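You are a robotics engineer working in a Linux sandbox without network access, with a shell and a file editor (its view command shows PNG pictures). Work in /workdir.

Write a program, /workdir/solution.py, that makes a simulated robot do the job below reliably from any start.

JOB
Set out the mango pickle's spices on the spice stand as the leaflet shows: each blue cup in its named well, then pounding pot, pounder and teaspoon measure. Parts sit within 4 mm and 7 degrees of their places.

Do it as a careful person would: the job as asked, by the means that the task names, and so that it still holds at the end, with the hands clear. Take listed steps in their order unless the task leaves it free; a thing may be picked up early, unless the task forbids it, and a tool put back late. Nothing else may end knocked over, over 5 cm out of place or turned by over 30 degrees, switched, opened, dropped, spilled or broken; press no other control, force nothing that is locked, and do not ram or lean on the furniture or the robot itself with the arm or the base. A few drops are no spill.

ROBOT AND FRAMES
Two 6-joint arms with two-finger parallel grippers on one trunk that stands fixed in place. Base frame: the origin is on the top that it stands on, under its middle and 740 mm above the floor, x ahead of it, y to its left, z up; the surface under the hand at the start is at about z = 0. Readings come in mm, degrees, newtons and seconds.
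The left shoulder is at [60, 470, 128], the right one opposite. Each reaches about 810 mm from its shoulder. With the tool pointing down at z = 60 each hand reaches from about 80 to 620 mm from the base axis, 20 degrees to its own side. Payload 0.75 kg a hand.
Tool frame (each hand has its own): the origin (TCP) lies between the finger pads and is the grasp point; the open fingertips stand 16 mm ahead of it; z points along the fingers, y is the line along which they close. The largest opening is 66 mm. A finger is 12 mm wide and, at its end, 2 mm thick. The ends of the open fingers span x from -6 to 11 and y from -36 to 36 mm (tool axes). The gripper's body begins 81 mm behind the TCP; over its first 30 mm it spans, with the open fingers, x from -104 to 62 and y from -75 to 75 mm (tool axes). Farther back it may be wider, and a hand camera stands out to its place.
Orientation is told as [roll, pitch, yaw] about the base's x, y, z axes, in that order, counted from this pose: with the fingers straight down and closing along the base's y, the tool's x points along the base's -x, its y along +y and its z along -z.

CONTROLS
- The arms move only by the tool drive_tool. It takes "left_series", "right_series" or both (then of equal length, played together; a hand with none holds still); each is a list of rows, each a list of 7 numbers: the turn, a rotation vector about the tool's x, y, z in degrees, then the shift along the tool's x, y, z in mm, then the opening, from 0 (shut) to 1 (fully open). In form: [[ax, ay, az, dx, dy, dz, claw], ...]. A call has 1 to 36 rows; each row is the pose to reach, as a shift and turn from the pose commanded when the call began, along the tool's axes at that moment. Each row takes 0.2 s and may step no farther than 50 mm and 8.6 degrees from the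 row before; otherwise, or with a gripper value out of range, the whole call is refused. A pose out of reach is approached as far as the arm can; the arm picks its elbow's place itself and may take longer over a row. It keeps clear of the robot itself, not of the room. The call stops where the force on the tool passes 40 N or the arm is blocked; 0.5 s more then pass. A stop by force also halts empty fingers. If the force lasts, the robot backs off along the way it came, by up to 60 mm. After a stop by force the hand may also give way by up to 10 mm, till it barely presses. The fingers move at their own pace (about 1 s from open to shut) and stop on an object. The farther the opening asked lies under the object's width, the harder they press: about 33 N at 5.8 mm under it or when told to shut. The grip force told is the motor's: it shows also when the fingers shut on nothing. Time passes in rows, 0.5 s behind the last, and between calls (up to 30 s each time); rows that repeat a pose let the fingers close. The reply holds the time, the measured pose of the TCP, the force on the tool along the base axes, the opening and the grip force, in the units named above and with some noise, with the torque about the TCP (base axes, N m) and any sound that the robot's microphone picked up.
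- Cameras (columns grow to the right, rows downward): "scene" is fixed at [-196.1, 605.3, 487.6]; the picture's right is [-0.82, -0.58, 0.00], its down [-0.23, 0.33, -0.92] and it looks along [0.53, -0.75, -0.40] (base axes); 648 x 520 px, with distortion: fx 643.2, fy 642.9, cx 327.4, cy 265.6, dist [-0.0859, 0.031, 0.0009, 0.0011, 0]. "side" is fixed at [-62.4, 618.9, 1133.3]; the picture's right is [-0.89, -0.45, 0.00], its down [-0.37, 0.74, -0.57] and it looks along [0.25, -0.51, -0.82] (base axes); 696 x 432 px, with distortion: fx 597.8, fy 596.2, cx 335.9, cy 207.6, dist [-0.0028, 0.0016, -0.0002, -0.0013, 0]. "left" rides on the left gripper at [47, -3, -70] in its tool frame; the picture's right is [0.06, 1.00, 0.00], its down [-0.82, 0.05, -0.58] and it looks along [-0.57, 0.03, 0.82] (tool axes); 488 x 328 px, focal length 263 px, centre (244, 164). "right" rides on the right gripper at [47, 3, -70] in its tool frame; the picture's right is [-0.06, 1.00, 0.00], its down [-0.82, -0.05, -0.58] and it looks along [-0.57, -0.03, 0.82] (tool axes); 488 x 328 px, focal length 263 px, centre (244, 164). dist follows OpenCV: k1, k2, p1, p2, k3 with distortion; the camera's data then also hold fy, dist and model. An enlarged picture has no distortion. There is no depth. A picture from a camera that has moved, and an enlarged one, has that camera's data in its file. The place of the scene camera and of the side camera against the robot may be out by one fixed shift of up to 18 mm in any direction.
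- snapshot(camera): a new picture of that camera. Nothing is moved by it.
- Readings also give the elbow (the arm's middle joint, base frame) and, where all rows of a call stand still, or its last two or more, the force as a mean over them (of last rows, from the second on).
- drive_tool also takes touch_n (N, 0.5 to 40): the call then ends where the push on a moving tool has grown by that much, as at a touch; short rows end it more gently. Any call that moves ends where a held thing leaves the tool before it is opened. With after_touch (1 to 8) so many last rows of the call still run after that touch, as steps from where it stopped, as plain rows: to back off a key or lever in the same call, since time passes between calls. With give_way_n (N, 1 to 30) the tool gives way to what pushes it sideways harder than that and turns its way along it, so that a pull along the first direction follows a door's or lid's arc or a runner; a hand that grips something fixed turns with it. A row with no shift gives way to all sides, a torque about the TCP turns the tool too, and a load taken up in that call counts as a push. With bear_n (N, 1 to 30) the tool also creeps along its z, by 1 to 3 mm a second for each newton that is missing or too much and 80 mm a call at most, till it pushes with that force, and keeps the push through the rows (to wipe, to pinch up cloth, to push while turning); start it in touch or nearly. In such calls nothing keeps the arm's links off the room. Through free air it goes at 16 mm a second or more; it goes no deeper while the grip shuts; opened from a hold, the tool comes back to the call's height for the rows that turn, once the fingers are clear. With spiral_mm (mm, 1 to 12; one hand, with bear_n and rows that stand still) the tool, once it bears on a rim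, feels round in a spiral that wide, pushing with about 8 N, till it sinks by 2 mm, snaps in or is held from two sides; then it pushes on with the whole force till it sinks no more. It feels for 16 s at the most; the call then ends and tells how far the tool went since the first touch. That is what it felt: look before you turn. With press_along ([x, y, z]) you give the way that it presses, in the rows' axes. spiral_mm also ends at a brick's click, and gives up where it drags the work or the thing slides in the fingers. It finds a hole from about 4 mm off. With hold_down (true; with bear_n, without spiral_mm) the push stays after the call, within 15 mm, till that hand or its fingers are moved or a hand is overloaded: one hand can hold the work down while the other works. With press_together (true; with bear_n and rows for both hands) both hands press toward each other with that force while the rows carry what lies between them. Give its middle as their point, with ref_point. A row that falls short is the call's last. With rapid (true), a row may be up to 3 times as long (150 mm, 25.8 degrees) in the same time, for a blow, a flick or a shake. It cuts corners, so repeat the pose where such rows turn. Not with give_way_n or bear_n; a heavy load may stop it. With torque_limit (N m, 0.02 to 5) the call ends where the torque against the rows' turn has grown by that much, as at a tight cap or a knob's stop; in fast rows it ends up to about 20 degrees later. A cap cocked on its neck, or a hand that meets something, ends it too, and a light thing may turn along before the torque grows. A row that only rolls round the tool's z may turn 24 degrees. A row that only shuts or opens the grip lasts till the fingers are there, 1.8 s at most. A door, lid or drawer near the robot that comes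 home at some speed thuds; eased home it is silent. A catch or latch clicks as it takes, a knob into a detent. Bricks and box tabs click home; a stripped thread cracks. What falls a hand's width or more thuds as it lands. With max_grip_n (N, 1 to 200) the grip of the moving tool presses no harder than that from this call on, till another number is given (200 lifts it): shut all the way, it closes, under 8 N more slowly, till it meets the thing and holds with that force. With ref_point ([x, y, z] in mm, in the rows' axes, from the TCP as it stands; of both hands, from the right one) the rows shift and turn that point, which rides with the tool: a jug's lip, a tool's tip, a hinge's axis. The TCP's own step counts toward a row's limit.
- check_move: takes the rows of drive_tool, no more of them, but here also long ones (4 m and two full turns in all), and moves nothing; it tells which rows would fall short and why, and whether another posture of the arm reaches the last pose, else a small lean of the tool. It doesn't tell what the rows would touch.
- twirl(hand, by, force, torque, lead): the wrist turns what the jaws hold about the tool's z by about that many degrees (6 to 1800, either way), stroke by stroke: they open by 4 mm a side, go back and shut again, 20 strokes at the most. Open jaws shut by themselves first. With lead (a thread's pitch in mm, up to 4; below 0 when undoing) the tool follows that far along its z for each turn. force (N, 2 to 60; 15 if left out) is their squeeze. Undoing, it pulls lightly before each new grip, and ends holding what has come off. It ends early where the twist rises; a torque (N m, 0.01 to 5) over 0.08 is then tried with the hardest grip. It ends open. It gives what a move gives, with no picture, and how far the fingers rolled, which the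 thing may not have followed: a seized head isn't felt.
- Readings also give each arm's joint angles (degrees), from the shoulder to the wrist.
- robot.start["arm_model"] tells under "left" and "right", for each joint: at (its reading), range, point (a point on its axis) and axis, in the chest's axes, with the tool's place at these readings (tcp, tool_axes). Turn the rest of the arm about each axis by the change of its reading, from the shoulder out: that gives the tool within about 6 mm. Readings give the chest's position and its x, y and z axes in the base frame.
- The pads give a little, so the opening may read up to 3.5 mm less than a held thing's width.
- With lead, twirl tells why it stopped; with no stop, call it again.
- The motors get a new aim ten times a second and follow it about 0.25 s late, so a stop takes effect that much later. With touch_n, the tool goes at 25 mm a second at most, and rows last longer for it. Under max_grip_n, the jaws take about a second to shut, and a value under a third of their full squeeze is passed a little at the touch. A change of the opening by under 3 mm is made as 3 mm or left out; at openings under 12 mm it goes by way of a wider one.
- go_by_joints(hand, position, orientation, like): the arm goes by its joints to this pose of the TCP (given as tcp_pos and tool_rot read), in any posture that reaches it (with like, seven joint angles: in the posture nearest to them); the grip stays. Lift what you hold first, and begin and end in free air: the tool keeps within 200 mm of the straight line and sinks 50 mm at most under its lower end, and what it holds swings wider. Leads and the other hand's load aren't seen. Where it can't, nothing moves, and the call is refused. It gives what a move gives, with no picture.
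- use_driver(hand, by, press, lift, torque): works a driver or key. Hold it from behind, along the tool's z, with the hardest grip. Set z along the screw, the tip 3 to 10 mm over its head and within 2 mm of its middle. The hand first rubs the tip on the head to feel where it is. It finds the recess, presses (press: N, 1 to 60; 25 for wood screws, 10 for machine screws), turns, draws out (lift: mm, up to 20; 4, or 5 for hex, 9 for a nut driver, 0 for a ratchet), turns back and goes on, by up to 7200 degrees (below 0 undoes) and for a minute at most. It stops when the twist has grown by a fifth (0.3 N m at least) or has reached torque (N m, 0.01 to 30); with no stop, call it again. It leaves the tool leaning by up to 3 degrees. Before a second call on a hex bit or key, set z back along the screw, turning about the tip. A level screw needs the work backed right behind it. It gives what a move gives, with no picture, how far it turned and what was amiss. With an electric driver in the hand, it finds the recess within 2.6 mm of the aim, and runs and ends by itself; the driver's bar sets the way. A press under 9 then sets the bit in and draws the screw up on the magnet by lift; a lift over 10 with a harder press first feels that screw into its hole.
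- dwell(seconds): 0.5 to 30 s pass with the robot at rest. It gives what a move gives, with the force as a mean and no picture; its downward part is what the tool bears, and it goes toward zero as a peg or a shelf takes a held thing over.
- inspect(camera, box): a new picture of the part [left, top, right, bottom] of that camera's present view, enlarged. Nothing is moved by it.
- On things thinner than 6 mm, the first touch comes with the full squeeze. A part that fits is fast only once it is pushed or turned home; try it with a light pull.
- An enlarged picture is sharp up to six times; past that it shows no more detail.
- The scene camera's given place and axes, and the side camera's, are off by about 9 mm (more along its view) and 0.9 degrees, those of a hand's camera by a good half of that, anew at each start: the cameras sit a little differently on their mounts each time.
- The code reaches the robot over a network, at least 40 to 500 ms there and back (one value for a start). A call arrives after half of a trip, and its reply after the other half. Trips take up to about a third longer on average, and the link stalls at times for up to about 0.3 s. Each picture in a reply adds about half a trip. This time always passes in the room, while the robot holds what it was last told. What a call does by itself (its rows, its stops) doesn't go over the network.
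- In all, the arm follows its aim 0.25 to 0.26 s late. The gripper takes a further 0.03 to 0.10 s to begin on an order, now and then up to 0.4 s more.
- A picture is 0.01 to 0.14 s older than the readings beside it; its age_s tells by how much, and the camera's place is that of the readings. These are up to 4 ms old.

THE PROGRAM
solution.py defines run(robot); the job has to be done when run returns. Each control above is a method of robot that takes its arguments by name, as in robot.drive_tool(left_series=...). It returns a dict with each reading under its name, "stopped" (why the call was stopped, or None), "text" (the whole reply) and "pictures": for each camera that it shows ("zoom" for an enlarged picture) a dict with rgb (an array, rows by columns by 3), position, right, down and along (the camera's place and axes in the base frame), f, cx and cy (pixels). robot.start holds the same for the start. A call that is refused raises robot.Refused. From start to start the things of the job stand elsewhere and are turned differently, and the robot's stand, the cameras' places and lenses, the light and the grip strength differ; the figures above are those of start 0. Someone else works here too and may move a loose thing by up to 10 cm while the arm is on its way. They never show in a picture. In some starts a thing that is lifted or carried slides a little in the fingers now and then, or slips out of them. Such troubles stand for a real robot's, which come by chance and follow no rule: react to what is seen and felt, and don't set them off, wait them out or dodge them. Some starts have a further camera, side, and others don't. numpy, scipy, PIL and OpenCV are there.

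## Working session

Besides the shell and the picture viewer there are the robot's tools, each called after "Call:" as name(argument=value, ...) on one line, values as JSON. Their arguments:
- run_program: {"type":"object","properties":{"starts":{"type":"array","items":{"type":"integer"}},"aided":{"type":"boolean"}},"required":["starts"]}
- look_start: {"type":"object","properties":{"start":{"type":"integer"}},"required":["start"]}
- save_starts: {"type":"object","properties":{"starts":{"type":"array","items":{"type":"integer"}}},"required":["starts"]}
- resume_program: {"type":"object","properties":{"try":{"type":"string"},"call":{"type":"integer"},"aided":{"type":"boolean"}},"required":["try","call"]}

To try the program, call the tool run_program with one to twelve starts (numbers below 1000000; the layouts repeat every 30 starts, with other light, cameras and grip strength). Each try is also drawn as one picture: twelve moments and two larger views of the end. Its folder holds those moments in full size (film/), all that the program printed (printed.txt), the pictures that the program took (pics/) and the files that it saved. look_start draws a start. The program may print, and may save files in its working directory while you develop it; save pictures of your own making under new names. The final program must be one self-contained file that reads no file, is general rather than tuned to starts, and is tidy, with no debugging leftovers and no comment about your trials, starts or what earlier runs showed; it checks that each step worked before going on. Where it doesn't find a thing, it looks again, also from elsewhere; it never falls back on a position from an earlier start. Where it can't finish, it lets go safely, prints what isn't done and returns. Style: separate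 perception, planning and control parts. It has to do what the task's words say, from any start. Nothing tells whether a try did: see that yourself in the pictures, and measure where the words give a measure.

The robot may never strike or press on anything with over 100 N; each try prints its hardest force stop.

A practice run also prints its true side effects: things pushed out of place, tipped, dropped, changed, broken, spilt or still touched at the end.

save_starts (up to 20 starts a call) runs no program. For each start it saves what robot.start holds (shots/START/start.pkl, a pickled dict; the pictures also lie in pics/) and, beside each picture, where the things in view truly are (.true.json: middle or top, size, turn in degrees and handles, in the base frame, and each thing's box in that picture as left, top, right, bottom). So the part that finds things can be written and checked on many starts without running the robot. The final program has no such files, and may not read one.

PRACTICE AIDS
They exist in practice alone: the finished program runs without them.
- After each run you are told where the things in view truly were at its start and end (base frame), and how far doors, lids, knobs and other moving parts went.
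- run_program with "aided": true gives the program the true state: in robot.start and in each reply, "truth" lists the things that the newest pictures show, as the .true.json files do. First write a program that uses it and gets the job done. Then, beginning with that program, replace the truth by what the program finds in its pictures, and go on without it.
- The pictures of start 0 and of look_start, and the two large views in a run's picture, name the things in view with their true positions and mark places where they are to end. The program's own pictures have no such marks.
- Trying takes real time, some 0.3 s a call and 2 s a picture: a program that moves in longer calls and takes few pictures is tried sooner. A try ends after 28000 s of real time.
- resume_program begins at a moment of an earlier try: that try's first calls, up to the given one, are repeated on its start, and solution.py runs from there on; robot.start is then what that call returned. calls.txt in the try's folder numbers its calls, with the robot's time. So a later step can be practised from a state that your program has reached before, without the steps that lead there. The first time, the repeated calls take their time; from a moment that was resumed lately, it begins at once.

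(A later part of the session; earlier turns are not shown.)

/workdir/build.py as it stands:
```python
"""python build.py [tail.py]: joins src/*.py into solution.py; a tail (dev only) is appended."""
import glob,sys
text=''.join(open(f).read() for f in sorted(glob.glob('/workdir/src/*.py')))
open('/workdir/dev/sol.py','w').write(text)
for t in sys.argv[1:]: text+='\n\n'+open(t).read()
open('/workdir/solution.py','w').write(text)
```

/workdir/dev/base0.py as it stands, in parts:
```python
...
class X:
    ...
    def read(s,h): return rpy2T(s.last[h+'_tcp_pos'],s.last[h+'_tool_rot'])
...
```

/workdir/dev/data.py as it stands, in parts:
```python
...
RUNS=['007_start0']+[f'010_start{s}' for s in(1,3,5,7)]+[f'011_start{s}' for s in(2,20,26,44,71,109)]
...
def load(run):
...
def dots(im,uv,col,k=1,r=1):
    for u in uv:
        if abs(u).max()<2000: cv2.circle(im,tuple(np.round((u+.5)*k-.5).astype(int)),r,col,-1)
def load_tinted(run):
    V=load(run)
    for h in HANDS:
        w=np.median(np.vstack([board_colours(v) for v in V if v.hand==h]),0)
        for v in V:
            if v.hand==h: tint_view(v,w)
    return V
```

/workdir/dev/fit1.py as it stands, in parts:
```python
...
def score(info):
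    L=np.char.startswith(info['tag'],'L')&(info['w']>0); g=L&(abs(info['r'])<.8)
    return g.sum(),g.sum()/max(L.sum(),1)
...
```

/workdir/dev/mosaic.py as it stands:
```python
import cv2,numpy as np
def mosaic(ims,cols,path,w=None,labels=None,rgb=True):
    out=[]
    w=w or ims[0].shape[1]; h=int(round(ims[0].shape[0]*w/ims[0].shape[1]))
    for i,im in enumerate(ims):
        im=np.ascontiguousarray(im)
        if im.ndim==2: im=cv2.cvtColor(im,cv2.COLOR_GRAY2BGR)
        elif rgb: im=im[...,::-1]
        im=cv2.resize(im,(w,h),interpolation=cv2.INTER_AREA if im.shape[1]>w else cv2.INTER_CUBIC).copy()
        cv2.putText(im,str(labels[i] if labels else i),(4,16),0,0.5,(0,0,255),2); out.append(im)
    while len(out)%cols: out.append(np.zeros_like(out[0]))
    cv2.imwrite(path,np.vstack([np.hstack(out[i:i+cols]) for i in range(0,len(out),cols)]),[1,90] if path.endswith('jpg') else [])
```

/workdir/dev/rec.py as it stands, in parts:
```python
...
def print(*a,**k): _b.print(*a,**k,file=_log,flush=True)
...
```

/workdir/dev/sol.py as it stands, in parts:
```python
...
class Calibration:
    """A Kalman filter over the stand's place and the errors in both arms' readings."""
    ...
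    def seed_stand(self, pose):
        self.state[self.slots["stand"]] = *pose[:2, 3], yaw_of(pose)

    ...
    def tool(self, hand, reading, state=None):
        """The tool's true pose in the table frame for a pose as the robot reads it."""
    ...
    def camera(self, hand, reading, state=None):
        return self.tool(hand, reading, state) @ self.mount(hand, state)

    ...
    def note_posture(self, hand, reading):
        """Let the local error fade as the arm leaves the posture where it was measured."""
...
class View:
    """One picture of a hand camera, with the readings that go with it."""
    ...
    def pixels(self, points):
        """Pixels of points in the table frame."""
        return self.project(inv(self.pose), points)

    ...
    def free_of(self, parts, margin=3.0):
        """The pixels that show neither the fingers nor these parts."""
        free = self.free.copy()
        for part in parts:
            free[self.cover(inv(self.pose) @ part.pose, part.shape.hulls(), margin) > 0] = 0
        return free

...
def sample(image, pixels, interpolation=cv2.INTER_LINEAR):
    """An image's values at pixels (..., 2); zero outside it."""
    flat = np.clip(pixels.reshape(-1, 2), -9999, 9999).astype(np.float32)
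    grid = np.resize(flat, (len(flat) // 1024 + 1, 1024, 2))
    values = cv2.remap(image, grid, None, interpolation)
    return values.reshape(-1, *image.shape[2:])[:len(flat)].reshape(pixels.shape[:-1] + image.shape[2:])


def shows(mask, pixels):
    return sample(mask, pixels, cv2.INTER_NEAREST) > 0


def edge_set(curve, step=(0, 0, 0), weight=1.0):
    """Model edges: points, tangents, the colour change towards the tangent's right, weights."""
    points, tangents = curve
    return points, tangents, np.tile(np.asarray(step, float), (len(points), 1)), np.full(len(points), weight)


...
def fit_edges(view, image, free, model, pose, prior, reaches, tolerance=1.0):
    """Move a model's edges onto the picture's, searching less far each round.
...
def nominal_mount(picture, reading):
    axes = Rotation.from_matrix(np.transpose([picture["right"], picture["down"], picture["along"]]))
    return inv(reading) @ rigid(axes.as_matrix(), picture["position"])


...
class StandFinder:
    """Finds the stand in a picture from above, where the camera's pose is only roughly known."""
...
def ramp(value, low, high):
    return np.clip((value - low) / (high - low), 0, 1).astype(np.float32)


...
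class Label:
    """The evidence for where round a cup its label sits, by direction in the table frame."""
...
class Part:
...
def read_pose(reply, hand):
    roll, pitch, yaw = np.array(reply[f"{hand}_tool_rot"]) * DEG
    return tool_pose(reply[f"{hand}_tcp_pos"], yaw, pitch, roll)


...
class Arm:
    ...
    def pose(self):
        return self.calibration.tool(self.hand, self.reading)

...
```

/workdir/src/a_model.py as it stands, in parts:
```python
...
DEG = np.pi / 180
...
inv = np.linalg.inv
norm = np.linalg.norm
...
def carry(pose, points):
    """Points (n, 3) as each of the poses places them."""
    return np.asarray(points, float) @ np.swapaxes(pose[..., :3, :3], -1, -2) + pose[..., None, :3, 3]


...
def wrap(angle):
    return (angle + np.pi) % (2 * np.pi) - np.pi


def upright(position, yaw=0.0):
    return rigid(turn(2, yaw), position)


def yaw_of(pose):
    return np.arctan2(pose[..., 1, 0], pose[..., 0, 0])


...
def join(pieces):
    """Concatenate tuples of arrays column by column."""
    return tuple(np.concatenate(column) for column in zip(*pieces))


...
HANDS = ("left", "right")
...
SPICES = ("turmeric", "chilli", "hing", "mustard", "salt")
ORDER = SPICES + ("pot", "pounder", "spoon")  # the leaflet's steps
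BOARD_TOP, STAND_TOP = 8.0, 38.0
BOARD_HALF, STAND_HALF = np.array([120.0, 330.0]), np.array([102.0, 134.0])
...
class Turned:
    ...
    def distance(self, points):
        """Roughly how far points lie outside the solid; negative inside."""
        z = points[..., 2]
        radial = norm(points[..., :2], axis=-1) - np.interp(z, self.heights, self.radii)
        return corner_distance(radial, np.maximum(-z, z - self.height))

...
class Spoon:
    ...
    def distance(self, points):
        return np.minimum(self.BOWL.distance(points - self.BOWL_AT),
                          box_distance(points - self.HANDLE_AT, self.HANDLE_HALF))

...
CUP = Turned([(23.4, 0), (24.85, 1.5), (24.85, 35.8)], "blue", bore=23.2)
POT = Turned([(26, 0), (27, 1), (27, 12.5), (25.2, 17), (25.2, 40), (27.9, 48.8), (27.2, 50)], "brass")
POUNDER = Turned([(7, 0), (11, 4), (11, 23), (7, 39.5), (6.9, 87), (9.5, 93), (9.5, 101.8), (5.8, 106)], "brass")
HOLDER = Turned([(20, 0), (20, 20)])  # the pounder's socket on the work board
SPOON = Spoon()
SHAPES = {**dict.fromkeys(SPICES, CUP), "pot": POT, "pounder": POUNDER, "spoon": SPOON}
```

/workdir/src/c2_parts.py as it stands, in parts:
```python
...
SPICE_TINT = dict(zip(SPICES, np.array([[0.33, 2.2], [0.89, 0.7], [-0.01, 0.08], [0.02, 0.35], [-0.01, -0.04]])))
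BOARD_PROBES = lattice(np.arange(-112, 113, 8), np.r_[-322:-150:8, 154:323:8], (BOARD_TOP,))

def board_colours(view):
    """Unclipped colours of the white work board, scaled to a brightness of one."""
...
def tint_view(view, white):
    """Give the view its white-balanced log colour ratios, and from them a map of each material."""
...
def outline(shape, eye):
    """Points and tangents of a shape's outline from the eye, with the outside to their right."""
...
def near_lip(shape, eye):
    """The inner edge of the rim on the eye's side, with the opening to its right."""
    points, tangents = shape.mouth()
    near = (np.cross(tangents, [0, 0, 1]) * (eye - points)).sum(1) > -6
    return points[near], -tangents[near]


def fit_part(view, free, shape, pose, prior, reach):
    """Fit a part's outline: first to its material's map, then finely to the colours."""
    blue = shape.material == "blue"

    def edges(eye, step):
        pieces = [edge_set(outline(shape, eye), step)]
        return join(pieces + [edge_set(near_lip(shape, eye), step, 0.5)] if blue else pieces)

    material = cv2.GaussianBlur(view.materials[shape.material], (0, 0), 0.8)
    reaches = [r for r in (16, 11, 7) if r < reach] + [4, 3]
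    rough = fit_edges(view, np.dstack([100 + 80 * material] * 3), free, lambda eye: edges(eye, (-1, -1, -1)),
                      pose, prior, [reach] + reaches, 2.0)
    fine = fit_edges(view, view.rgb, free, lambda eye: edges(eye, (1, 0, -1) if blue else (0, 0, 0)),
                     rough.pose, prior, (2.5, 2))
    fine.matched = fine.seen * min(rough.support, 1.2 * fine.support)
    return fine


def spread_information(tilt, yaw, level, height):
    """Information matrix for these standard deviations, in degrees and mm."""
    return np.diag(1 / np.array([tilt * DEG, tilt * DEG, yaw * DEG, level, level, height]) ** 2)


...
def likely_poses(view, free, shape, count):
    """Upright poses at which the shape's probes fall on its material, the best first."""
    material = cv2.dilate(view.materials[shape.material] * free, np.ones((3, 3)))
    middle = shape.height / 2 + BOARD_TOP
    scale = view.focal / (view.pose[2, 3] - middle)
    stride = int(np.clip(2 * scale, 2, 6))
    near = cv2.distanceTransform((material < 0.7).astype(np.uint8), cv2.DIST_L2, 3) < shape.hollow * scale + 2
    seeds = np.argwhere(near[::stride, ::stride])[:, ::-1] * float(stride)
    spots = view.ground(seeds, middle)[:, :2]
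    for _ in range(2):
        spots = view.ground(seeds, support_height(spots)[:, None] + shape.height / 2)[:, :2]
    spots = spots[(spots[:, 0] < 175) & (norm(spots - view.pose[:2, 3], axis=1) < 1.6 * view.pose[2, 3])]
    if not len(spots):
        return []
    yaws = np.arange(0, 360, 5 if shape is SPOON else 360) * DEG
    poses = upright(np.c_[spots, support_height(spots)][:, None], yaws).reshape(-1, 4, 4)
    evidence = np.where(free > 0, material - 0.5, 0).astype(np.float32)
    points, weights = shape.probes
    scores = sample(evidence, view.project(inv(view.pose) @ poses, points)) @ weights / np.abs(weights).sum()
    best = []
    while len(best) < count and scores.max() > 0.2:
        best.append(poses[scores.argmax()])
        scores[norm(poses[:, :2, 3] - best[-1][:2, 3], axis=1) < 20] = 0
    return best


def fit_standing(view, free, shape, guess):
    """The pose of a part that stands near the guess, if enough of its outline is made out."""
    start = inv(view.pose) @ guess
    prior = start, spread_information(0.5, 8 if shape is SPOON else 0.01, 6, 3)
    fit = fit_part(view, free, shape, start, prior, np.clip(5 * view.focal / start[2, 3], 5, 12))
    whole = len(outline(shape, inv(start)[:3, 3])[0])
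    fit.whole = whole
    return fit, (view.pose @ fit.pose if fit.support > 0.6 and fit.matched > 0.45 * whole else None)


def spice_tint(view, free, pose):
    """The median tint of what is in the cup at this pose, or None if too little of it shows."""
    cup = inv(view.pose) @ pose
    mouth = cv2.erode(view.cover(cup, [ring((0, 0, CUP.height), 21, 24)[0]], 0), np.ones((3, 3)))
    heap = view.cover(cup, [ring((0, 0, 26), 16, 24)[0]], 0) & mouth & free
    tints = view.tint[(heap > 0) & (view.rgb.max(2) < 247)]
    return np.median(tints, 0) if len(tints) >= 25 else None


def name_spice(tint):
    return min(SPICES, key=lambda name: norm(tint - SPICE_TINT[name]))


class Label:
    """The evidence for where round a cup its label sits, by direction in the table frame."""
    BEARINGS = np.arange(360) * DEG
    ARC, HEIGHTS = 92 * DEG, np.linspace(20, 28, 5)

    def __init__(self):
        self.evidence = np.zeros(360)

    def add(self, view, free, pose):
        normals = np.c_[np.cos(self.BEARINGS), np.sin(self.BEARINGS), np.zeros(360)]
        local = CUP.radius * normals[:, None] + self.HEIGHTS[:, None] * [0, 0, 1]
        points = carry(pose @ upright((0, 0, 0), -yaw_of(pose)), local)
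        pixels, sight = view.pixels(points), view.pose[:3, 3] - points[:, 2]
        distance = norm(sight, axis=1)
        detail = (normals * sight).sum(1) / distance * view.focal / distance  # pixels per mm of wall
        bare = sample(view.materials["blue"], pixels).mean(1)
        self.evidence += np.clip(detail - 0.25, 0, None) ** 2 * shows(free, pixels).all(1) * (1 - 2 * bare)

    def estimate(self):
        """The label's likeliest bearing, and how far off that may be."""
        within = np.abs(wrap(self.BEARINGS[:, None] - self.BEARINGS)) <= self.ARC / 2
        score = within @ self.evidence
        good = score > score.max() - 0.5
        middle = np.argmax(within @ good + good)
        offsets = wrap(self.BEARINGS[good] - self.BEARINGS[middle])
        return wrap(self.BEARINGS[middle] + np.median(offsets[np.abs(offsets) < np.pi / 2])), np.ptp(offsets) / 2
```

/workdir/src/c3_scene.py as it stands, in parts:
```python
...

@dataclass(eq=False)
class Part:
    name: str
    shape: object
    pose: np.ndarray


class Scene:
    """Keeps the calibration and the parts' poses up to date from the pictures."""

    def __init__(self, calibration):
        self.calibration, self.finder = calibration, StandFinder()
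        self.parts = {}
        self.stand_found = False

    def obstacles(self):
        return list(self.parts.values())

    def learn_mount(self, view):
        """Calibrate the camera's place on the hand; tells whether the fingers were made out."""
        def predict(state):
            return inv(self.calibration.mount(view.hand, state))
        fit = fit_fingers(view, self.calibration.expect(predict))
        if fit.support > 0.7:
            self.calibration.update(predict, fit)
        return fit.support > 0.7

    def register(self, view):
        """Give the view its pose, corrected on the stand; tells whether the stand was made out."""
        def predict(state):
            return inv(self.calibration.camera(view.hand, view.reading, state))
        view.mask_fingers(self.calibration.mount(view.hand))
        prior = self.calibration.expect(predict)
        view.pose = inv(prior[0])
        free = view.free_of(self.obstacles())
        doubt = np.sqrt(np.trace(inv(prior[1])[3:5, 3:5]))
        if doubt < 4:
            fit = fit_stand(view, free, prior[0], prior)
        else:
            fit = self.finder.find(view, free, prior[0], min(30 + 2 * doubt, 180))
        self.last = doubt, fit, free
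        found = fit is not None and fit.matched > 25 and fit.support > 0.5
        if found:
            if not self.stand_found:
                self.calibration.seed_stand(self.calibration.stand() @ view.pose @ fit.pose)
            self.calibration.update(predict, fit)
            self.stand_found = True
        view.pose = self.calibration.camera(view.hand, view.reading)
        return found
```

```bash
cd /workdir && python - <<'E'
s=open('src/c2_parts.py').read()
a=s.index('def fit_part'); b=s.index('def spread_information')
s=s[:a]+'''def fit_part(view, free, shape, pose, spread, reach, sunk=-1.0):
    """A part's pose in the table frame, if enough of its outline is made out near the given one.

    The outline is fitted first to the map of its material, then finely to the colours.
    The part may be hidden up to the height sunk.
    """
    def edges(eye, step):
        pieces = [edge_set(outline(shape, eye), step)]
        columns = join(pieces + [edge_set(near_lip(shape, eye), step, 0.5)] if shape is CUP else pieces)
        return tuple(column[columns[0][:, 2] > sunk] for column in columns)

    start = inv(view.pose) @ pose
    prior, reach = (start, spread_information(*spread)), np.clip(reach * view.focal / norm(start[:3, 3]), 5, 24)
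    material = np.dstack([100 + 80 * cv2.GaussianBlur(view.materials[shape.material], (0, 0), 0.8)] * 3)
    rough = fit_edges(view, material, free, lambda eye: edges(eye, (-1, -1, -1)), start, prior,
                      [reach] + [r for r in (16, 11, 7) if r < reach] + [4, 3], 2.0)
    fine = fit_edges(view, view.rgb, free, lambda eye: edges(eye, (1, 0, -1) if shape is CUP else (0, 0, 0)),
                     rough.pose, prior, (2.5, 2))
    support = min(rough.support, 1.2 * fine.support)
    whole = edges(inv(start)[:3, 3], (0, 0, 0))[3].sum()
    fit_part.last = rough.support, fine.support, fine.seen / whole, view.pose @ fine.pose
    return view.pose @ fine.pose if support > 0.6 and support * fine.seen > 0.45 * whole else None


'''+s[b:]
a=s.index('def fit_standing'); b=s.index('def spice_tint')
s=s[:a]+s[b:]
s=s.replace("ARC, HEIGHTS = 92 * DEG, np.linspace(20, 28, 5)","ARC, HEIGHTS = 94.5 * DEG, np.linspace(20.5, 26.5, 5)")
open('src/c2_parts.py','w').write(s)
E
python build.py; cd dev; cat > t9.py <<'E'
from data import *
ims=[];lab=[];R={}
for run in RUNS:
    for v in load_tinted(run):
        P={n:Part(n,SHAPES[n],p) for n,p in v.truth.items()}
        if 'pounder' not in P: continue
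        p=P['pounder']
        others=[q for q in P.values() if q is not p]
        uv=v.pixels(carry(p.pose,POUNDER.probes[0]))
        if shows(v.free,uv).mean()<.9: continue
        free=v.free_of(others,2); pose=fit_part(v,free,p.shape,p.pose,(0.5,.01,6,3),5,22); a,b,c,T=fit_part.last
        e=T[:3,3]-p.pose[:3,3]; d=norm(v.pose[:3,3]-p.pose[:3,3]-[0,0,50])
        print(run,v.tag,'%.0f'%d,e,'%.2f %.2f %.2f'%(a,b,c))
        if v.tag=='pounder' and len(ims)<12:
            pts=outline(p.shape,(inv(T)@v.pose)[:3,3])[0]; uv=v.pixels(carry(T,pts)); c=(uv.min(0)+uv.max(0))/2; r=np.ptp(uv,axis=0).max()*.6; K=200/r
            M=np.array([[K,0,200-K*c[0]],[0,K,200-K*c[1]]])
            im=cv2.warpAffine(v.raw,M,(400,400),flags=cv2.INTER_CUBIC); dots(im,(uv-c)*K+200,(255,0,255)); ims.append(im); lab.append(f'{a:.2f} {b:.2f}')
            ims.append(cv2.warpAffine((v.materials['brass']*255).astype(np.uint8),M,(400,400))); lab.append('')
mosaic(ims,4,'../view/a.jpg',400,lab)
E
python t9.py | tail -70
```

```text
007_start0 pot 692 [ 0.01 -1.24 -5.47] 0.98 0.83 0.94
007_start0 survey 295 [ 2.97 -2.21 -0.74] 0.32 0.26 0.96
007_start0 survey 265 [ 1.32  0.26 -0.6 ] 0.00 0.27 1.06
007_start0 survey 267 [-0.09 -1.4  -1.81] 0.42 0.86 0.90
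007_start0 pounder 201 [ 0.87 -0.57 -1.47] 0.33 0.83 1.00
007_start0 pounder 171 [ 0.2   0.69 -0.35] 0.64 0.90 0.98
010_start1 survey 309 [-0.55 -0.21 -1.39] 0.35 0.94 1.00
010_start1 survey 299 [ 0.04 -0.15 -1.71] 0.82 0.89 1.02
010_start1 mustard 169 [-0.01  1.24 -2.02] 0.85 0.84 0.97
010_start1 pounder 164 [ 0.68 -0.37 -2.09] 0.39 0.90 0.93
010_start1 pounder 170 [-0.27  0.62 -1.9 ] 0.65 0.95 1.00
010_start3 survey 308 [ 0.13 -1.58 -0.92] 0.43 0.77 0.85
010_start3 survey 311 [ 1.03  0.7  -2.9 ] 0.94 0.82 1.01
010_start3 hing 174 [ 1.49  1.27 -1.43] 0.84 0.90 0.99
010_start3 mustard 164 [-0.98 -0.19 -1.8 ] 0.80 0.85 0.81
010_start3 mustard 314 [-0.03 -0.21 -1.6 ] 0.63 0.94 1.02
010_start3 pounder 163 [ 0.19  0.21 -1.7 ] 0.45 0.88 1.00
010_start3 pounder 172 [-0.84  0.94 -3.68] 0.63 0.87 0.64
010_start5 survey 308 [ 1.    0.8  -2.61] 0.45 0.93 0.99
010_start5 survey 303 [ 0.6   0.45 -1.99] 0.88 0.89 1.01
010_start5 hing 328 [ 3.85 -1.66 -2.76] 0.91 0.92 0.97
010_start5 pounder 163 [ 0.55  0.76 -1.37] 0.43 0.86 0.99
010_start5 pounder 172 [-0.43  1.23 -1.11] 0.62 0.89 1.01
010_start7 survey 310 [-0.11 -0.51 -0.92] 0.48 0.91 1.00
010_start7 survey 302 [ 0.64  0.92 -2.35] 0.94 0.89 1.00
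010_start7 pounder 163 [ 0.09  1.53 -2.22] 0.43 0.84 1.00
010_start7 pounder 171 [-0.38  0.68 -2.62] 0.65 0.92 1.00
011_start2 survey 421 [ 1.42  3.72 -2.56] 1.00 0.62 0.80
011_start2 survey 307 [-0.19  0.44 -1.1 ] 0.55 0.97 1.00
011_start2 survey 307 [ 0.42  0.66 -2.58] 1.00 0.91 1.00
011_start2 hing 154 [-0.54  0.47 -1.81] 0.80 0.96 1.00
011_start2 pounder 163 [-0.43  1.02 -2.  ] 0.42 0.87 1.01
011_start2 pounder 172 [-1.1   0.78 -1.91] 0.61 0.93 0.99
011_start20 survey 309 [ 0.94  0.69 -1.82] 0.51 0.79 0.86
011_start20 survey 303 [ 0.92  0.58 -1.15] 0.81 0.94 1.00
011_start20 hing 168 [ 0.08  0.41 -1.03] 0.83 0.89 1.01
011_start20 pounder 163 [ 1.18 -0.19 -1.63] 0.41 0.88 0.97
011_start20 pounder 172 [ 0.74  0.45 -3.13] 0.64 0.85 0.49
011_start26 survey 310 [ 2.09  0.88 -2.8 ] 0.47 0.85 0.98
011_start26 survey 304 [ 1.08  1.27 -2.64] 0.87 0.88 1.00
011_start26 mustard 163 [-0.93  1.17 -2.36] 0.94 0.88 0.76
011_start26 pounder 163 [ 0.68  0.36 -2.15] 0.33 0.89 0.90
011_start26 pounder 172 [-1.61  0.15 -3.93] 0.52 0.60 0.63
011_start44 survey 306 [ 0.49 -1.49  0.26] 0.48 0.89 0.80
011_start44 survey 300 [ 0.04  0.41 -2.08] 0.86 0.82 1.00
011_start44 hing 173 [ 0.05  2.53 -2.91] 0.86 0.79 0.98
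011_start44 mustard 158 [-0.85 -0.81 -2.13] 0.76 0.92 0.87
011_start44 mustard 255 [-0.35 -0.34 -1.58] 0.55 0.94 0.83
011_start44 pounder 163 [1.03 0.94 3.27] 0.30 0.67 0.77
011_start44 pounder 172 [-1.01  0.8  -2.83] 0.62 0.73 0.46
011_start71 survey 309 [ 1.83  0.91 -1.87] 0.49 0.92 0.99
011_start71 survey 303 [ 0.58  0.63 -1.87] 0.83 0.89 1.00
011_start71 pounder 162 [-0.25 -0.33 -2.17] 0.42 0.83 0.97
011_start71 pounder 172 [ 0.51  0.83 -1.95] 0.64 0.92 1.00
011_start109 survey 308 [ 0.41  0.31 -2.1 ] 0.49 0.84 0.97
011_start109 survey 303 [ 0.24  0.47 -1.88] 0.79 0.81 1.03
011_start109 pounder 162 [ 0.96 -1.27 -2.2 ] 0.41 0.68 0.99
011_start109 pounder 172 [-0.25 -0.94 -1.58] 0.59 0.88 1.00
```

View /workdir/view/a.jpg

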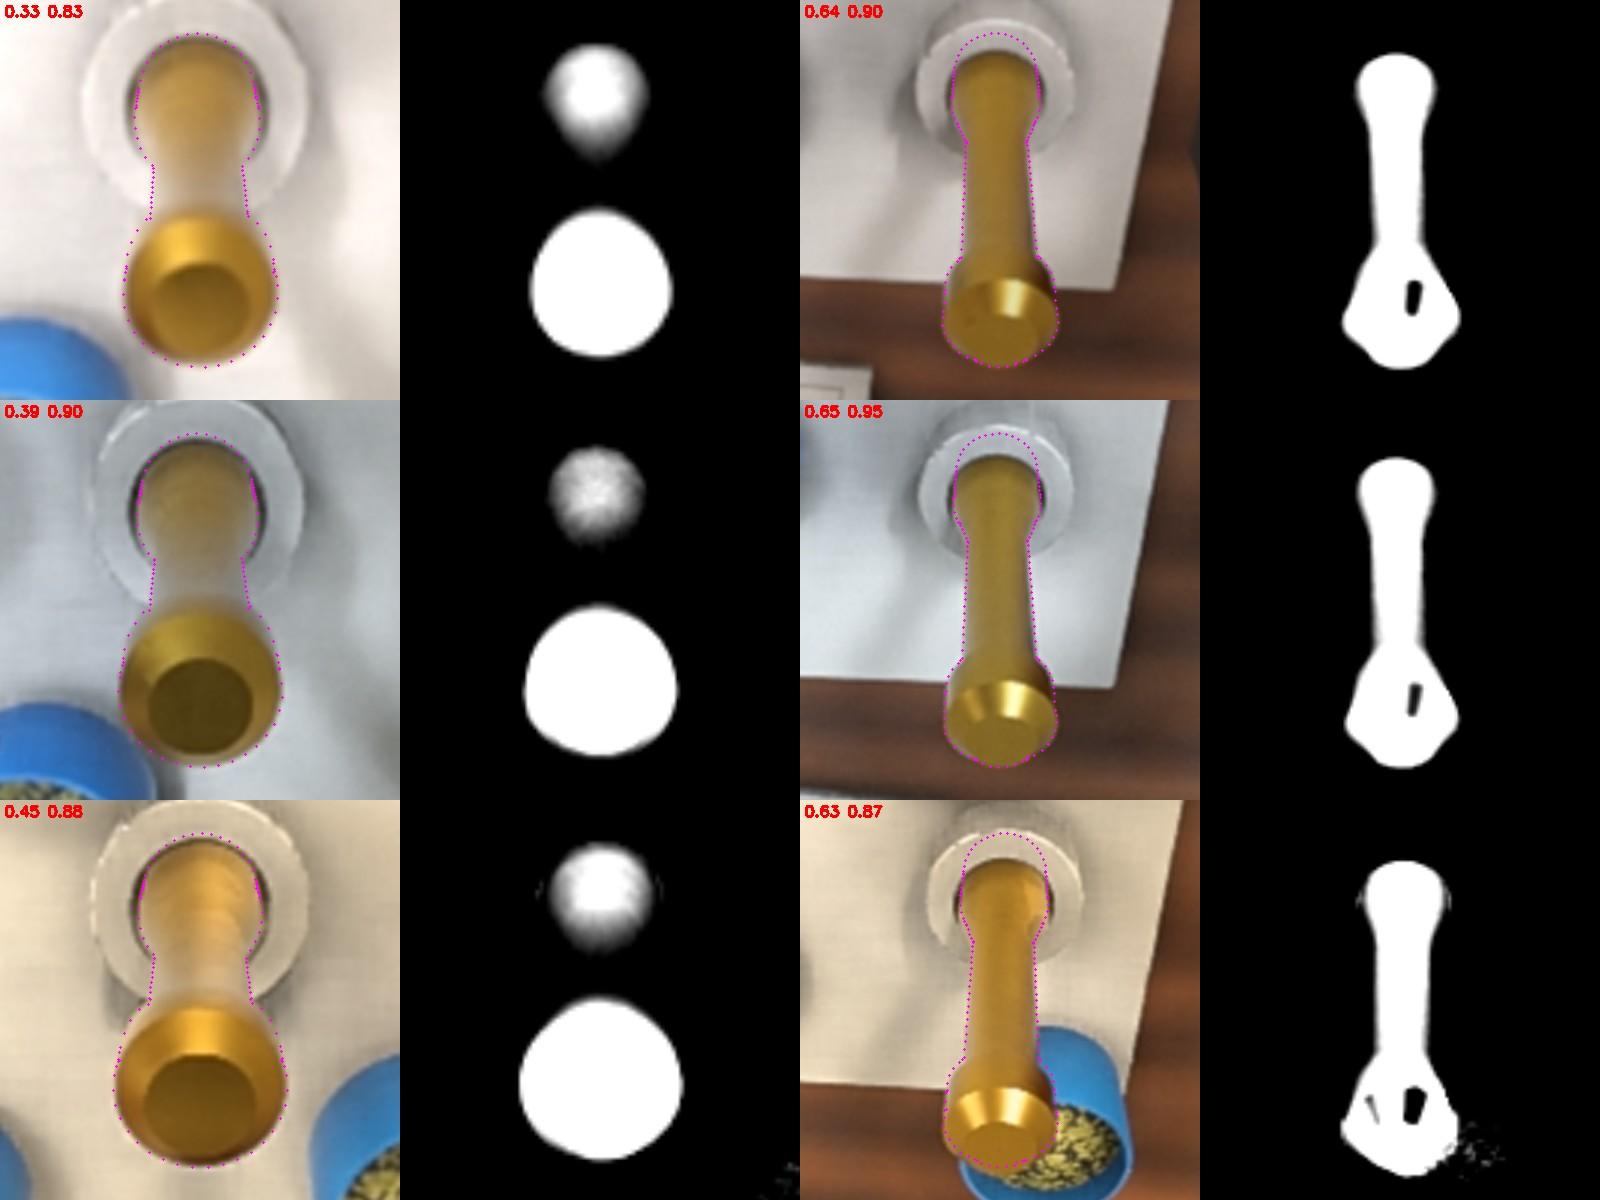

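```bash
cd /workdir && python - <<'E'
s=open('src/c2_parts.py').read()
s=s.replace('''def fit_part(view, free, shape, pose, spread, reach, sunk=-1.0):
    """A part's pose in the table frame, if enough of its outline is made out near the given one.

    The outline is fitted first to the map of its material, then finely to the colours.
    The part may be hidden up to the height sunk.
    """''','''def fit_part(view, free, shape, pose, spread, sunk=-1.0, strict=False):
    """A part's pose in the table frame, if enough of its outline is made out near the given one.

    The outline is fitted first to the map of its material, then finely to the colours.
    spread tells how far off the pose may be; the part may be hidden up to the height sunk.
    """''')
s=s.replace("np.clip(reach * view.focal / norm(start[:3, 3]), 5, 24)","np.clip(spread[2] * view.focal / norm(start[:3, 3]), 5, 24)")
s=s.replace('''    support = min(rough.support, 1.2 * fine.support)
''','''    # seen from above, the pounder's shaft mirrors its surroundings and is missing from the map
    support = min(rough.support + (0.35 if shape is POUNDER and not strict else 0), 1.2 * fine.support)
''')
s=s.replace('''def name_spice(tint):
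    return min(SPICES, key=lambda name: norm(tint - SPICE_TINT[name]))


''','')
s=s.replace("good = score > score.max() - 0.5","good = score > score.max() - 0.2")
open('src/c2_parts.py','w').write(s)

s=open('src/c3_scene.py').read()
a=s.index('@dataclass'); b=s.index('    def learn_mount')
s=s[:a]+'''@dataclass(eq=False)
class Part:
    shape: object
    pose: np.ndarray
    name: str = ""
    tints: list = field(default_factory=list)  # a cup's contents: weight and tint from each picture
    label: Label = field(default_factory=Label)
    grip: np.ndarray = None  # while it is held, its pose in the tool frame


class Scene:
    """Keeps the calibration and the parts' poses up to date from the pictures."""

    def __init__(self, calibration):
        self.calibration, self.finder = calibration, StandFinder()
        self.parts, self.fixtures = [], []
        self.whites = {hand: [np.ones((1, 3))] for hand in HANDS}
        self.stand_found = False

    def obstacles(self):
        return self.parts + self.fixtures

    def part(self, name):
        return next((part for part in self.parts if part.name == name), None)

    def missing(self):
        return [name for name in ORDER if not self.part(name)]

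'''+s[b:]
s=s.replace('''        view.pose = inv(prior[0])
        free = view.free_of(self.obstacles())
''','''        self._pose(view)
        free = view.free_of(self.obstacles())
''').replace('''        view.pose = self.calibration.camera(view.hand, view.reading)
        return found
''','''        self._pose(view)
        return found

    def _pose(self, view):
        view.pose = self.calibration.camera(view.hand, view.reading)
        for part in self.parts:
            if part.grip is not None:
                part.pose = self.calibration.tool(view.hand, view.reading) @ part.grip

    def observe(self, view):
        """Take in a picture; gives the parts whose poses it showed."""
        self.register(view)
        if not self.stand_found:
            return []
        self.whites[view.hand].append(board_colours(view))
        tint_view(view, np.median(np.concatenate(self.whites[view.hand]), 0))
        in_view = [part for part in self.parts if part.grip is not None or self._presence(view, part) is not None]
        seen = [part for part in in_view if self._track(view, part)]
        doubtful = [part for part in in_view if part not in seen and part.grip is None]
        new = self._discover(view, doubtful)
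        for part in doubtful:
            moved = any(other.shape is part.shape and norm((other.pose - part.pose)[:3, 3]) < 130 for other in new)
            if moved or (self._presence(view, part) or 0) < 0.15:
                self.parts.remove(part)
        for part in seen + new:
            if part.shape is CUP:
                self._read_cup(view, part)
        self._name_parts()
        return seen + new

    def _clear_of_others(self, view, part):
        """The pixels where neither the fingers nor other parts can be taken for this one."""
        def depth(thing):
            return norm(carry(thing.pose, [(0, 0, thing.shape.height)]) - view.pose[:3, 3])
        return view.free_of([other for other in self.parts if other is not part and
                             (other.shape.material == part.shape.material or depth(other) < depth(part))], 2)

    def _presence(self, view, part):
        """How much of the part's place shows its material, or None if the picture cannot tell."""
        points, weights = part.shape.probes
        pixels = view.pixels(carry(part.pose, points[weights > 0]))
        visible = shows(self._clear_of_others(view, part), pixels)
        if visible.mean() < 0.6 or norm((part.pose - view.pose)[:3, 3]) > FARTHEST_VIEW:
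            return None
        return sample(cv2.dilate(view.materials[part.shape.material], np.ones((5, 5))), pixels[visible]).mean()

    @staticmethod
    def _sunk(shape, pose):
        """The height up to which a part at this pose is hidden in its seat."""
        if (np.abs(pose[:2, 3]) < STAND_HALF).all() and shape is not SPOON:
            return STAND_TOP - pose[2, 3] - 1
        return HOLDER.height + 2 if shape is POUNDER and pose[2, 3] < BOARD_TOP + HOLDER.height else -1.0

    def _track(self, view, part):
        held, yaw = part.grip is not None, 4 if part.shape is SPOON else 0.01
        pose = fit_part(view, self._clear_of_others(view, part), part.shape, part.pose,
                        (3, yaw, 4, 3) if held else (1, yaw, 6, 3), self._sunk(part.shape, part.pose))
        if pose is not None:
            part.pose = pose
            if held:
                part.grip = inv(self.calibration.tool(view.hand, view.reading)) @ pose
        return pose is not None

    def _discover(self, view, doubtful):
        """Add the parts that the picture shows where none was known."""
        new = []
        for shape in (CUP, POT, SPOON, POUNDER):
            known = [part for part in self.parts if part not in doubtful]
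            wanted = list(SHAPES.values()).count(shape) - sum(part.shape is shape for part in known)
            guesses = likely_poses(view, view.free_of(known, 2), shape, wanted + 2) if wanted else []
            for guess in guesses:
                part = Part(shape, guess)
                part.pose = fit_part(view, view.free_of(known, 1), shape, guess,
                                     (0.5, 8 if shape is SPOON else 0.01, 6, 3), self._sunk(shape, guess), True)
                if wanted and part.pose is not None and all(
                        other.shape.distance(carry(inv(other.pose) @ part.pose, shape.skin)).min() > -4 for other in known):
                    for group in (new, known, self.parts):
                        group.append(part)
                    wanted -= 1
                    if shape is POUNDER and not self.fixtures:
                        self.fixtures.append(Part(HOLDER, part.pose))
        return new

    def _read_cup(self, view, cup):
        free = self._clear_of_others(view, cup)
        tint = spice_tint(view, free, cup.pose)
        if tint is not None:
            cup.tints.append((norm((cup.pose - view.pose)[:3, 3]) ** -2, tint))
        if cup.grip is None:
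            cup.label.add(view, free, cup.pose)
            bearing, doubt = cup.label.estimate()
            if doubt < 30 * DEG:
                cup.pose = cup.pose @ upright((0, 0, 0), bearing + np.pi - yaw_of(cup.pose))

    def _name_parts(self):
        cups = [part for part in self.parts if part.shape is CUP]
        misfit = np.zeros((len(cups), len(SPICES)))
        for row, cup in zip(misfit, cups):
            if cup.tints:
                weights, tints = zip(*cup.tints)
                row[:] = norm(np.average(tints, 0, weights) - list(SPICE_TINT.values()), axis=1)
        for cup, spice in zip(*linear_sum_assignment(misfit)):
            cups[cup].name = SPICES[spice]
        for part in self.parts:
            part.name = part.name or next(name for name in ORDER if SHAPES[name] is part.shape)
''')
open('src/c3_scene.py','w').write(s)
s=open('src/c2_parts.py').read()
s=s.replace("BOARD_PROBES =","FARTHEST_VIEW = 460.0\nBOARD_PROBES =",1)
s=s.replace("(norm(spots - view.pose[:2, 3], axis=1) < 1.6 * view.pose[2, 3])]","(np.hypot(norm(spots - view.pose[:2, 3], axis=1), view.pose[2, 3]) < FARTHEST_VIEW)]")
open('src/c2_parts.py','w').write(s)
E
python build.py; cd dev; cat > t10.py <<'E'
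from data import *
for run in (sys.argv[1:] or RUNS):
    D=pickle.load(open(f'../runs/{run}/log.pkl','rb')); st=D['start']
    cal=Calibration({h:nominal_mount(st['pictures'][h],read_pose(st,h)) for h in HANDS}); cal.seed_stand(upright((250,-40,0)))
    sc=Scene(cal)
    for h in HANDS: sc.learn_mount(View(h,st['pictures'][h],read_pose(st,h),66))
    t0=time.time(); line_=[]
    V=load(run)
    for i,v in enumerate(V):
        cal.note_posture(v.hand,v.reading); before=list(sc.parts); seen=sc.observe(v)
        for p in sc.parts:
            e=p.pose[:3,3]-v.truth[p.name][:3,3] if p.name in v.truth else np.ones(3)*99
            if p not in before: line_.append(f'+{i}:{p.name}')
            if p in seen and norm(e)>6: print('   BAD',i,v.tag,p.name,e)
        for p in before:
            if p not in sc.parts: line_.append(f'-{i}:{p.name}')
        if v.tag in ORDER and sc.part(v.tag) not in seen: line_.append(f'?{i}:{v.tag}')
    print(run,'%.2fs'%((time.time()-t0)/len(V)),' '.join(line_))
    print('     ',[(p.name,round(wrap(yaw_of(p.pose)-yaw_of(V[-1].truth[p.name]))/DEG,1),round(p.label.estimate()[1]/DEG,1)) for p in sc.parts if p.shape in(CUP,SPOON)])
E
python t10.py 2>&1 | sed 's/np.float64//g'
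```

```text
   BAD 8 chilli pot [-3.17  0.87 -5.75]
   BAD 13 spoon spoon [ 1.69  3.43 -6.76]
   BAD 14 survey mustard [ -2.37 -20.31   7.62]
   BAD 14 survey hing [  2.21 -19.24   0.68]
   BAD 14 survey salt [ -1.1  -17.52   7.94]
   BAD 14 survey pounder [  1.6  -18.42  -0.12]
   BAD 15 survey mustard [ -4.39 -22.9    6.19]
   BAD 15 survey hing [ -1.43 -20.12   1.56]
   BAD 15 survey salt [ -5.16 -19.18   5.29]
   BAD 15 survey pounder [  0.82 -20.21  -3.46]
007_start0 0.21s +1:mustard +2:spoon +3:chilli +3:turmeric +3:pot +8:chilli -8:chilli +14:mustard +14:hing +14:salt +14:pounder -14:mustard +16:mustard +16:salt +16:hing -16:mustard -16:hing -16:salt +20:pounder -20:pounder
      [('spoon', (0.8), (179.5)), ('turmeric', (-1.0), (3.0)), ('chilli', (-0.5), (0.5)), ('mustard', (2.5), (5.5)), ('salt', (0.5), (0.5)), ('hing', (-0.5), (2.5))]
   BAD 3 survey chilli [-104.34  475.72    0.03]
   BAD 3 survey pounder [ 1.04 -6.42  1.03]
   BAD 9 chilli spoon [ 8.06 -2.35 -3.65]
   BAD 10 pot spoon [ 5.99 -3.79 -3.95]
010_start1 0.17s +0:turmeric +0:mustard +1:pot +3:chilli +3:hing +3:pounder +4:chilli +4:spoon
      [('turmeric', (0.0), (1.0)), ('mustard', (-2.5), (0.5)), ('salt', (-0.0), (4.0)), ('hing', (0.5), (1.5)), ('chilli', (1.5), (0.5)), ('spoon', (-0.2), (179.5))]
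   BAD 1 survey pot [ 1.14 -2.62 -5.88]
   BAD 2 survey turmeric [ 67.55 545.16  -0.09]
   BAD 13 spoon spoon [-0.76  4.77 -4.49]
010_start3 0.16s +0:hing +0:pot +2:turmeric +4:chilli +4:turmeric +4:spoon +17:mustard +18:pounder +20:pounder -20:pounder
      [('hing', (1.5), (2.5)), ('salt', (-0.5), (3.5)), ('chilli', (1.0), (1.0)), ('turmeric', (-0.5), (0.5)), ('spoon', (-0.7), (179.5)), ('mustard', (137.0), (37.0))]
   BAD 14 survey pot [ 0.08 -4.45 -6.69]
010_start5 0.15s +0:mustard +0:chilli +0:pot +0:spoon +1:salt +4:turmeric +14:chilli -14:chilli +17:hing +18:pounder
      [('mustard', (-4.0), (0.0)), ('spoon', (-0.4), (179.5)), ('salt', (1.5), (0.5)), ('turmeric', (-0.0), (1.0)), ('chilli', (-162.0), (179.5)), ('hing', (-0.5), (4.5))]
   BAD 4 survey spoon [ 2.62 -1.34 -8.68]
   BAD 5 survey spoon [ 1.54 -2.06 -5.53]
   BAD 7 turmeric pot [ 4.8  -0.89 -6.26]
   BAD 13 spoon spoon [-0.02  7.8  -8.64]
   BAD 15 survey chilli [ 0.57 -5.03 -3.41]
010_start7 0.18s +0:chilli +0:mustard +0:pot +0:spoon +3:salt +4:turmeric +8:pot -8:pot +14:spoon -14:spoon +17:hing +18:pounder
      [('chilli', (1.0), (1.0)), ('mustard', (-3.0), (1.0)), ('salt', (0.0), (3.0)), ('turmeric', (0.5), (2.5)), ('spoon', (-0.3), (179.5)), ('hing', (-1.5), (1.5))]
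   BAD 14 survey spoon [ 6.28 -2.26 -2.48]
011_start2 0.16s +0:salt +1:hing +1:mustard +1:pounder +4:chilli +4:turmeric +4:spoon +5:pot
      [('salt', (1.0), (2.0)), ('hing', (-1.0), (0.0)), ('mustard', (3.5), (0.5)), ('chilli', (1.5), (0.5)), ('turmeric', (-0.0), (1.0)), ('spoon', (-0.4), (179.5))]
011_start20 0.12s +0:chilli +0:mustard +0:pot +0:spoon +3:salt +4:turmeric +17:hing +18:pounder
      [('chilli', (-0.0), (1.0)), ('mustard', (-3.0), (1.0)), ('spoon', (-0.6), (179.5)), ('salt', (0.5), (2.5)), ('turmeric', (0.5), (1.5)), ('hing', (-1.0), (1.0))]
   BAD 16 survey pot [-0.88 -5.2  -5.32]
011_start26 0.11s +0:turmeric +0:pot +1:spoon +2:mustard +2:hing +3:salt +4:chilli +18:pounder -20:hing ?20:hing +21:hing
      [('turmeric', (-0.5), (1.5)), ('spoon', (-0.3), (179.5)), ('mustard', (-3.5), (4.5)), ('salt', (-0.5), (2.5)), ('chilli', (-33.0), (53.0)), ('hing', (0.5), (0.5))]
   BAD 7 turmeric pot [ 3.28  0.56 -6.52]
011_start44 0.13s +0:turmeric +0:salt +1:hing +4:chilli +4:pot +4:spoon +17:mustard +18:pounder
      [('turmeric', (-13.0), (24.5)), ('salt', (0.5), (2.5)), ('hing', (-0.5), (0.5)), ('chilli', (-0.5), (0.5)), ('spoon', (-0.3), (179.5)), ('mustard', (162.0), (36.0))]
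   BAD 14 survey pot [ 1.6  -5.23 -6.97]
011_start71 0.12s +0:chilli +0:mustard +0:turmeric +0:pot +3:salt +3:hing +4:spoon +18:pounder
      [('chilli', (-0.5), (0.5)), ('mustard', (-0.5), (2.5)), ('turmeric', (-1.0), (1.0)), ('salt', (0.5), (0.5)), ('hing', (-1.0), (1.0)), ('spoon', (-0.6), (179.5))]
   BAD 12 spoon pot [-4.57  2.47 -6.82]
011_start109 0.13s +0:chilli +0:mustard +0:pot +3:salt +3:hing +4:turmeric +4:spoon +18:pounder
      [('chilli', (1.5), (1.5)), ('mustard', (0.0), (5.0)), ('salt', (1.5), (2.5)), ('hing', (1.0), (3.0)), ('turmeric', (-1.0), (0.0)), ('spoon', (-0.5), (179.5))]
```

```bash
cd /workdir/dev; cat > t11.py <<'E'
from data import *
import os
if not os.path.exists('cups.pkl'):
    S=[]
    for run in RUNS:
        for v in load_tinted(run):
            if v.tag not in SPICES or v.tag not in v.truth: continue
            P={n:Part(SHAPES[n],p,n) for n,p in v.truth.items()}; p=P[v.tag]
            free=v.free_of([q for q in P.values() if q is not p],2); pose=fit_part(v,free,CUP,p.pose,(1,.01,6,3))
            if pose is None: continue
            B=np.arange(360)*DEG; N=np.c_[np.cos(B),np.sin(B),0*B]; H=np.arange(8,35.)
            pts=carry(pose@upright((0,0,0),-yaw_of(pose)),CUP.radius*N[:,None]+H[:,None]*[0,0,1]); px=v.pixels(pts); sight=v.pose[:3,3]-pts[:,15]; d=norm(sight,axis=1)
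            S.append(dict(tag=v.tag,true=yaw_of(p.pose)+np.pi,rgb=sample(v.rgb,px),blue=sample(v.materials['blue'],px),free=shows(free,px),detail=(N*sight).sum(1)/d*v.focal/d,fd=v.focal/d))
    pickle.dump(S,open('cups.pkl','wb'))
S=pickle.load(open('cups.pkl','rb'))
def ev(f,arc=94.5,lo=.25):
    R={}
    for s in S:
        L=Label(); L.ARC=arc*DEG; L.evidence=np.clip(s['detail']-lo,0,None)**2*s['free'][:,13:19].all(1)*(1-2*f(s)); b,d=L.estimate()
        if d<4*DEG: R.setdefault(s['tag'],[]).append(wrap(b-s['true'])/DEG)
    for k,r in R.items(): print('  ',k,len(r),'rms %.1f max %.1f'%(np.sqrt(np.mean(np.square(r))),np.abs(r).max()),end='')
    print()
ev(lambda s:s['blue'][:,13:19].mean(1))
def lin(s,g=2.2,rows=slice(24,26)):
    c=(s['rgb']/255)**g; x=c[...,2]-c[...,0]; ref=np.maximum(x[:,rows].mean(1),1e-3)
    return np.clip(x[:,13:19]/ref[:,None],0,1).mean(1)
for arc in(92,94.5,97):
  for g in (1,2.2): ev(lambda s:lin(s,g),arc)
E
python t11.py
```

```text
   turmeric 6 rms 0.6 max 1.0   hing 7 rms 0.8 max 1.0   salt 10 rms 0.8 max 2.0   chilli 5 rms 0.9 max 2.0   mustard 7 rms 2.4 max 4.0
   hing 7 rms 2.4 max 3.0   turmeric 5 rms 2.9 max 3.5   chilli 4 rms 2.3 max 3.0   mustard 2 rms 1.1 max 1.5   salt 2 rms 3.0 max 3.5
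   hing 6 rms 2.4 max 3.5   turmeric 5 rms 2.9 max 3.5   chilli 4 rms 2.3 max 3.0   mustard 2 rms 1.6 max 2.0   salt 2 rms 2.5 max 3.0
   turmeric 5 rms 1.7 max 2.5   chilli 3 rms 1.4 max 1.5   mustard 2 rms 0.8 max 1.0   hing 3 rms 1.3 max 2.0   salt 1 rms 1.0 max 1.0
   turmeric 5 rms 1.7 max 2.5   chilli 3 rms 1.2 max 1.5   mustard 2 rms 0.4 max 0.5   hing 3 rms 1.0 max 1.5   salt 1 rms 0.5 max 0.5
   turmeric 5 rms 1.0 max 2.0   hing 3 rms 0.8 max 1.0   chilli 3 rms 0.6 max 1.0   mustard 2 rms 1.5 max 2.0
   turmeric 5 rms 1.0 max 2.0   chilli 3 rms 0.6 max 1.0   mustard 2 rms 0.8 max 1.0   hing 3 rms 0.9 max 1.0   salt 1 rms 0.5 max 0.5
```

```bash
cd /workdir/dev; cat >> t11.py <<'E'
print()
def mix(s,lo,hi,rows):
    B=s['rgb'][...,2]; ref=np.maximum(B[:,rows].mean(1,keepdims=True),1)
    return (s['blue'][:,13:19]*ramp(B[:,13:19]/ref,lo,hi)).mean(1)
for rows in(slice(24,26),slice(3,6)):
  for lo,hi in((.5,.9),(.6,.9),(.4,.8)): ev(lambda s:mix(s,lo,hi,rows))
def mix2(s,lo,hi):
    B=s['rgb'][:,13:19,2].mean(1); bl=s['blue'][:,13:19].mean(1); x=B*bl
    ref=np.max([np.roll(x,k) for k in range(-10,11)],0)+1
    return bl*ramp(B/ref,lo,hi)
for lo,hi in((.5,.9),(.6,.9),(.4,.8)): ev(lambda s:mix2(s,lo,hi))
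E
python t11.py | tail -9
```

```text
   hing 7 rms 0.8 max 1.0   salt 9 rms 0.9 max 2.0   turmeric 5 rms 1.0 max 1.5   mustard 8 rms 1.1 max 2.0   chilli 3 rms 0.3 max 0.5
   hing 7 rms 0.9 max 1.0   salt 9 rms 0.9 max 2.0   turmeric 5 rms 1.2 max 2.0   mustard 8 rms 1.2 max 2.5   chilli 3 rms 0.3 max 0.5
   turmeric 6 rms 0.8 max 1.5   hing 7 rms 0.8 max 1.0   salt 10 rms 0.8 max 2.0   chilli 5 rms 0.9 max 2.0   mustard 8 rms 0.9 max 1.5
   turmeric 6 rms 0.8 max 1.5   hing 7 rms 0.8 max 1.0   salt 10 rms 0.8 max 2.0   chilli 5 rms 0.9 max 2.0   mustard 8 rms 0.9 max 1.5
   turmeric 6 rms 0.8 max 1.5   hing 7 rms 0.8 max 1.0   mustard 9 rms 0.8 max 1.5   salt 10 rms 0.8 max 2.0   chilli 5 rms 0.9 max 2.0
   turmeric 6 rms 0.6 max 1.0   hing 7 rms 0.8 max 1.0   salt 10 rms 0.8 max 2.0   chilli 5 rms 0.9 max 2.0   mustard 8 rms 1.3 max 2.5
   hing 7 rms 0.8 max 1.0   salt 10 rms 0.8 max 2.0   turmeric 5 rms 0.7 max 1.0   chilli 5 rms 0.9 max 2.0   mustard 8 rms 0.6 max 1.0
   hing 7 rms 0.8 max 1.0   salt 10 rms 0.8 max 2.0   turmeric 5 rms 0.7 max 1.0   chilli 5 rms 0.9 max 2.0   mustard 8 rms 0.7 max 1.5
   turmeric 6 rms 0.8 max 1.5   hing 7 rms 0.8 max 1.0   salt 10 rms 0.8 max 2.0   chilli 5 rms 0.9 max 2.0   mustard 8 rms 1.1 max 2.0
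```

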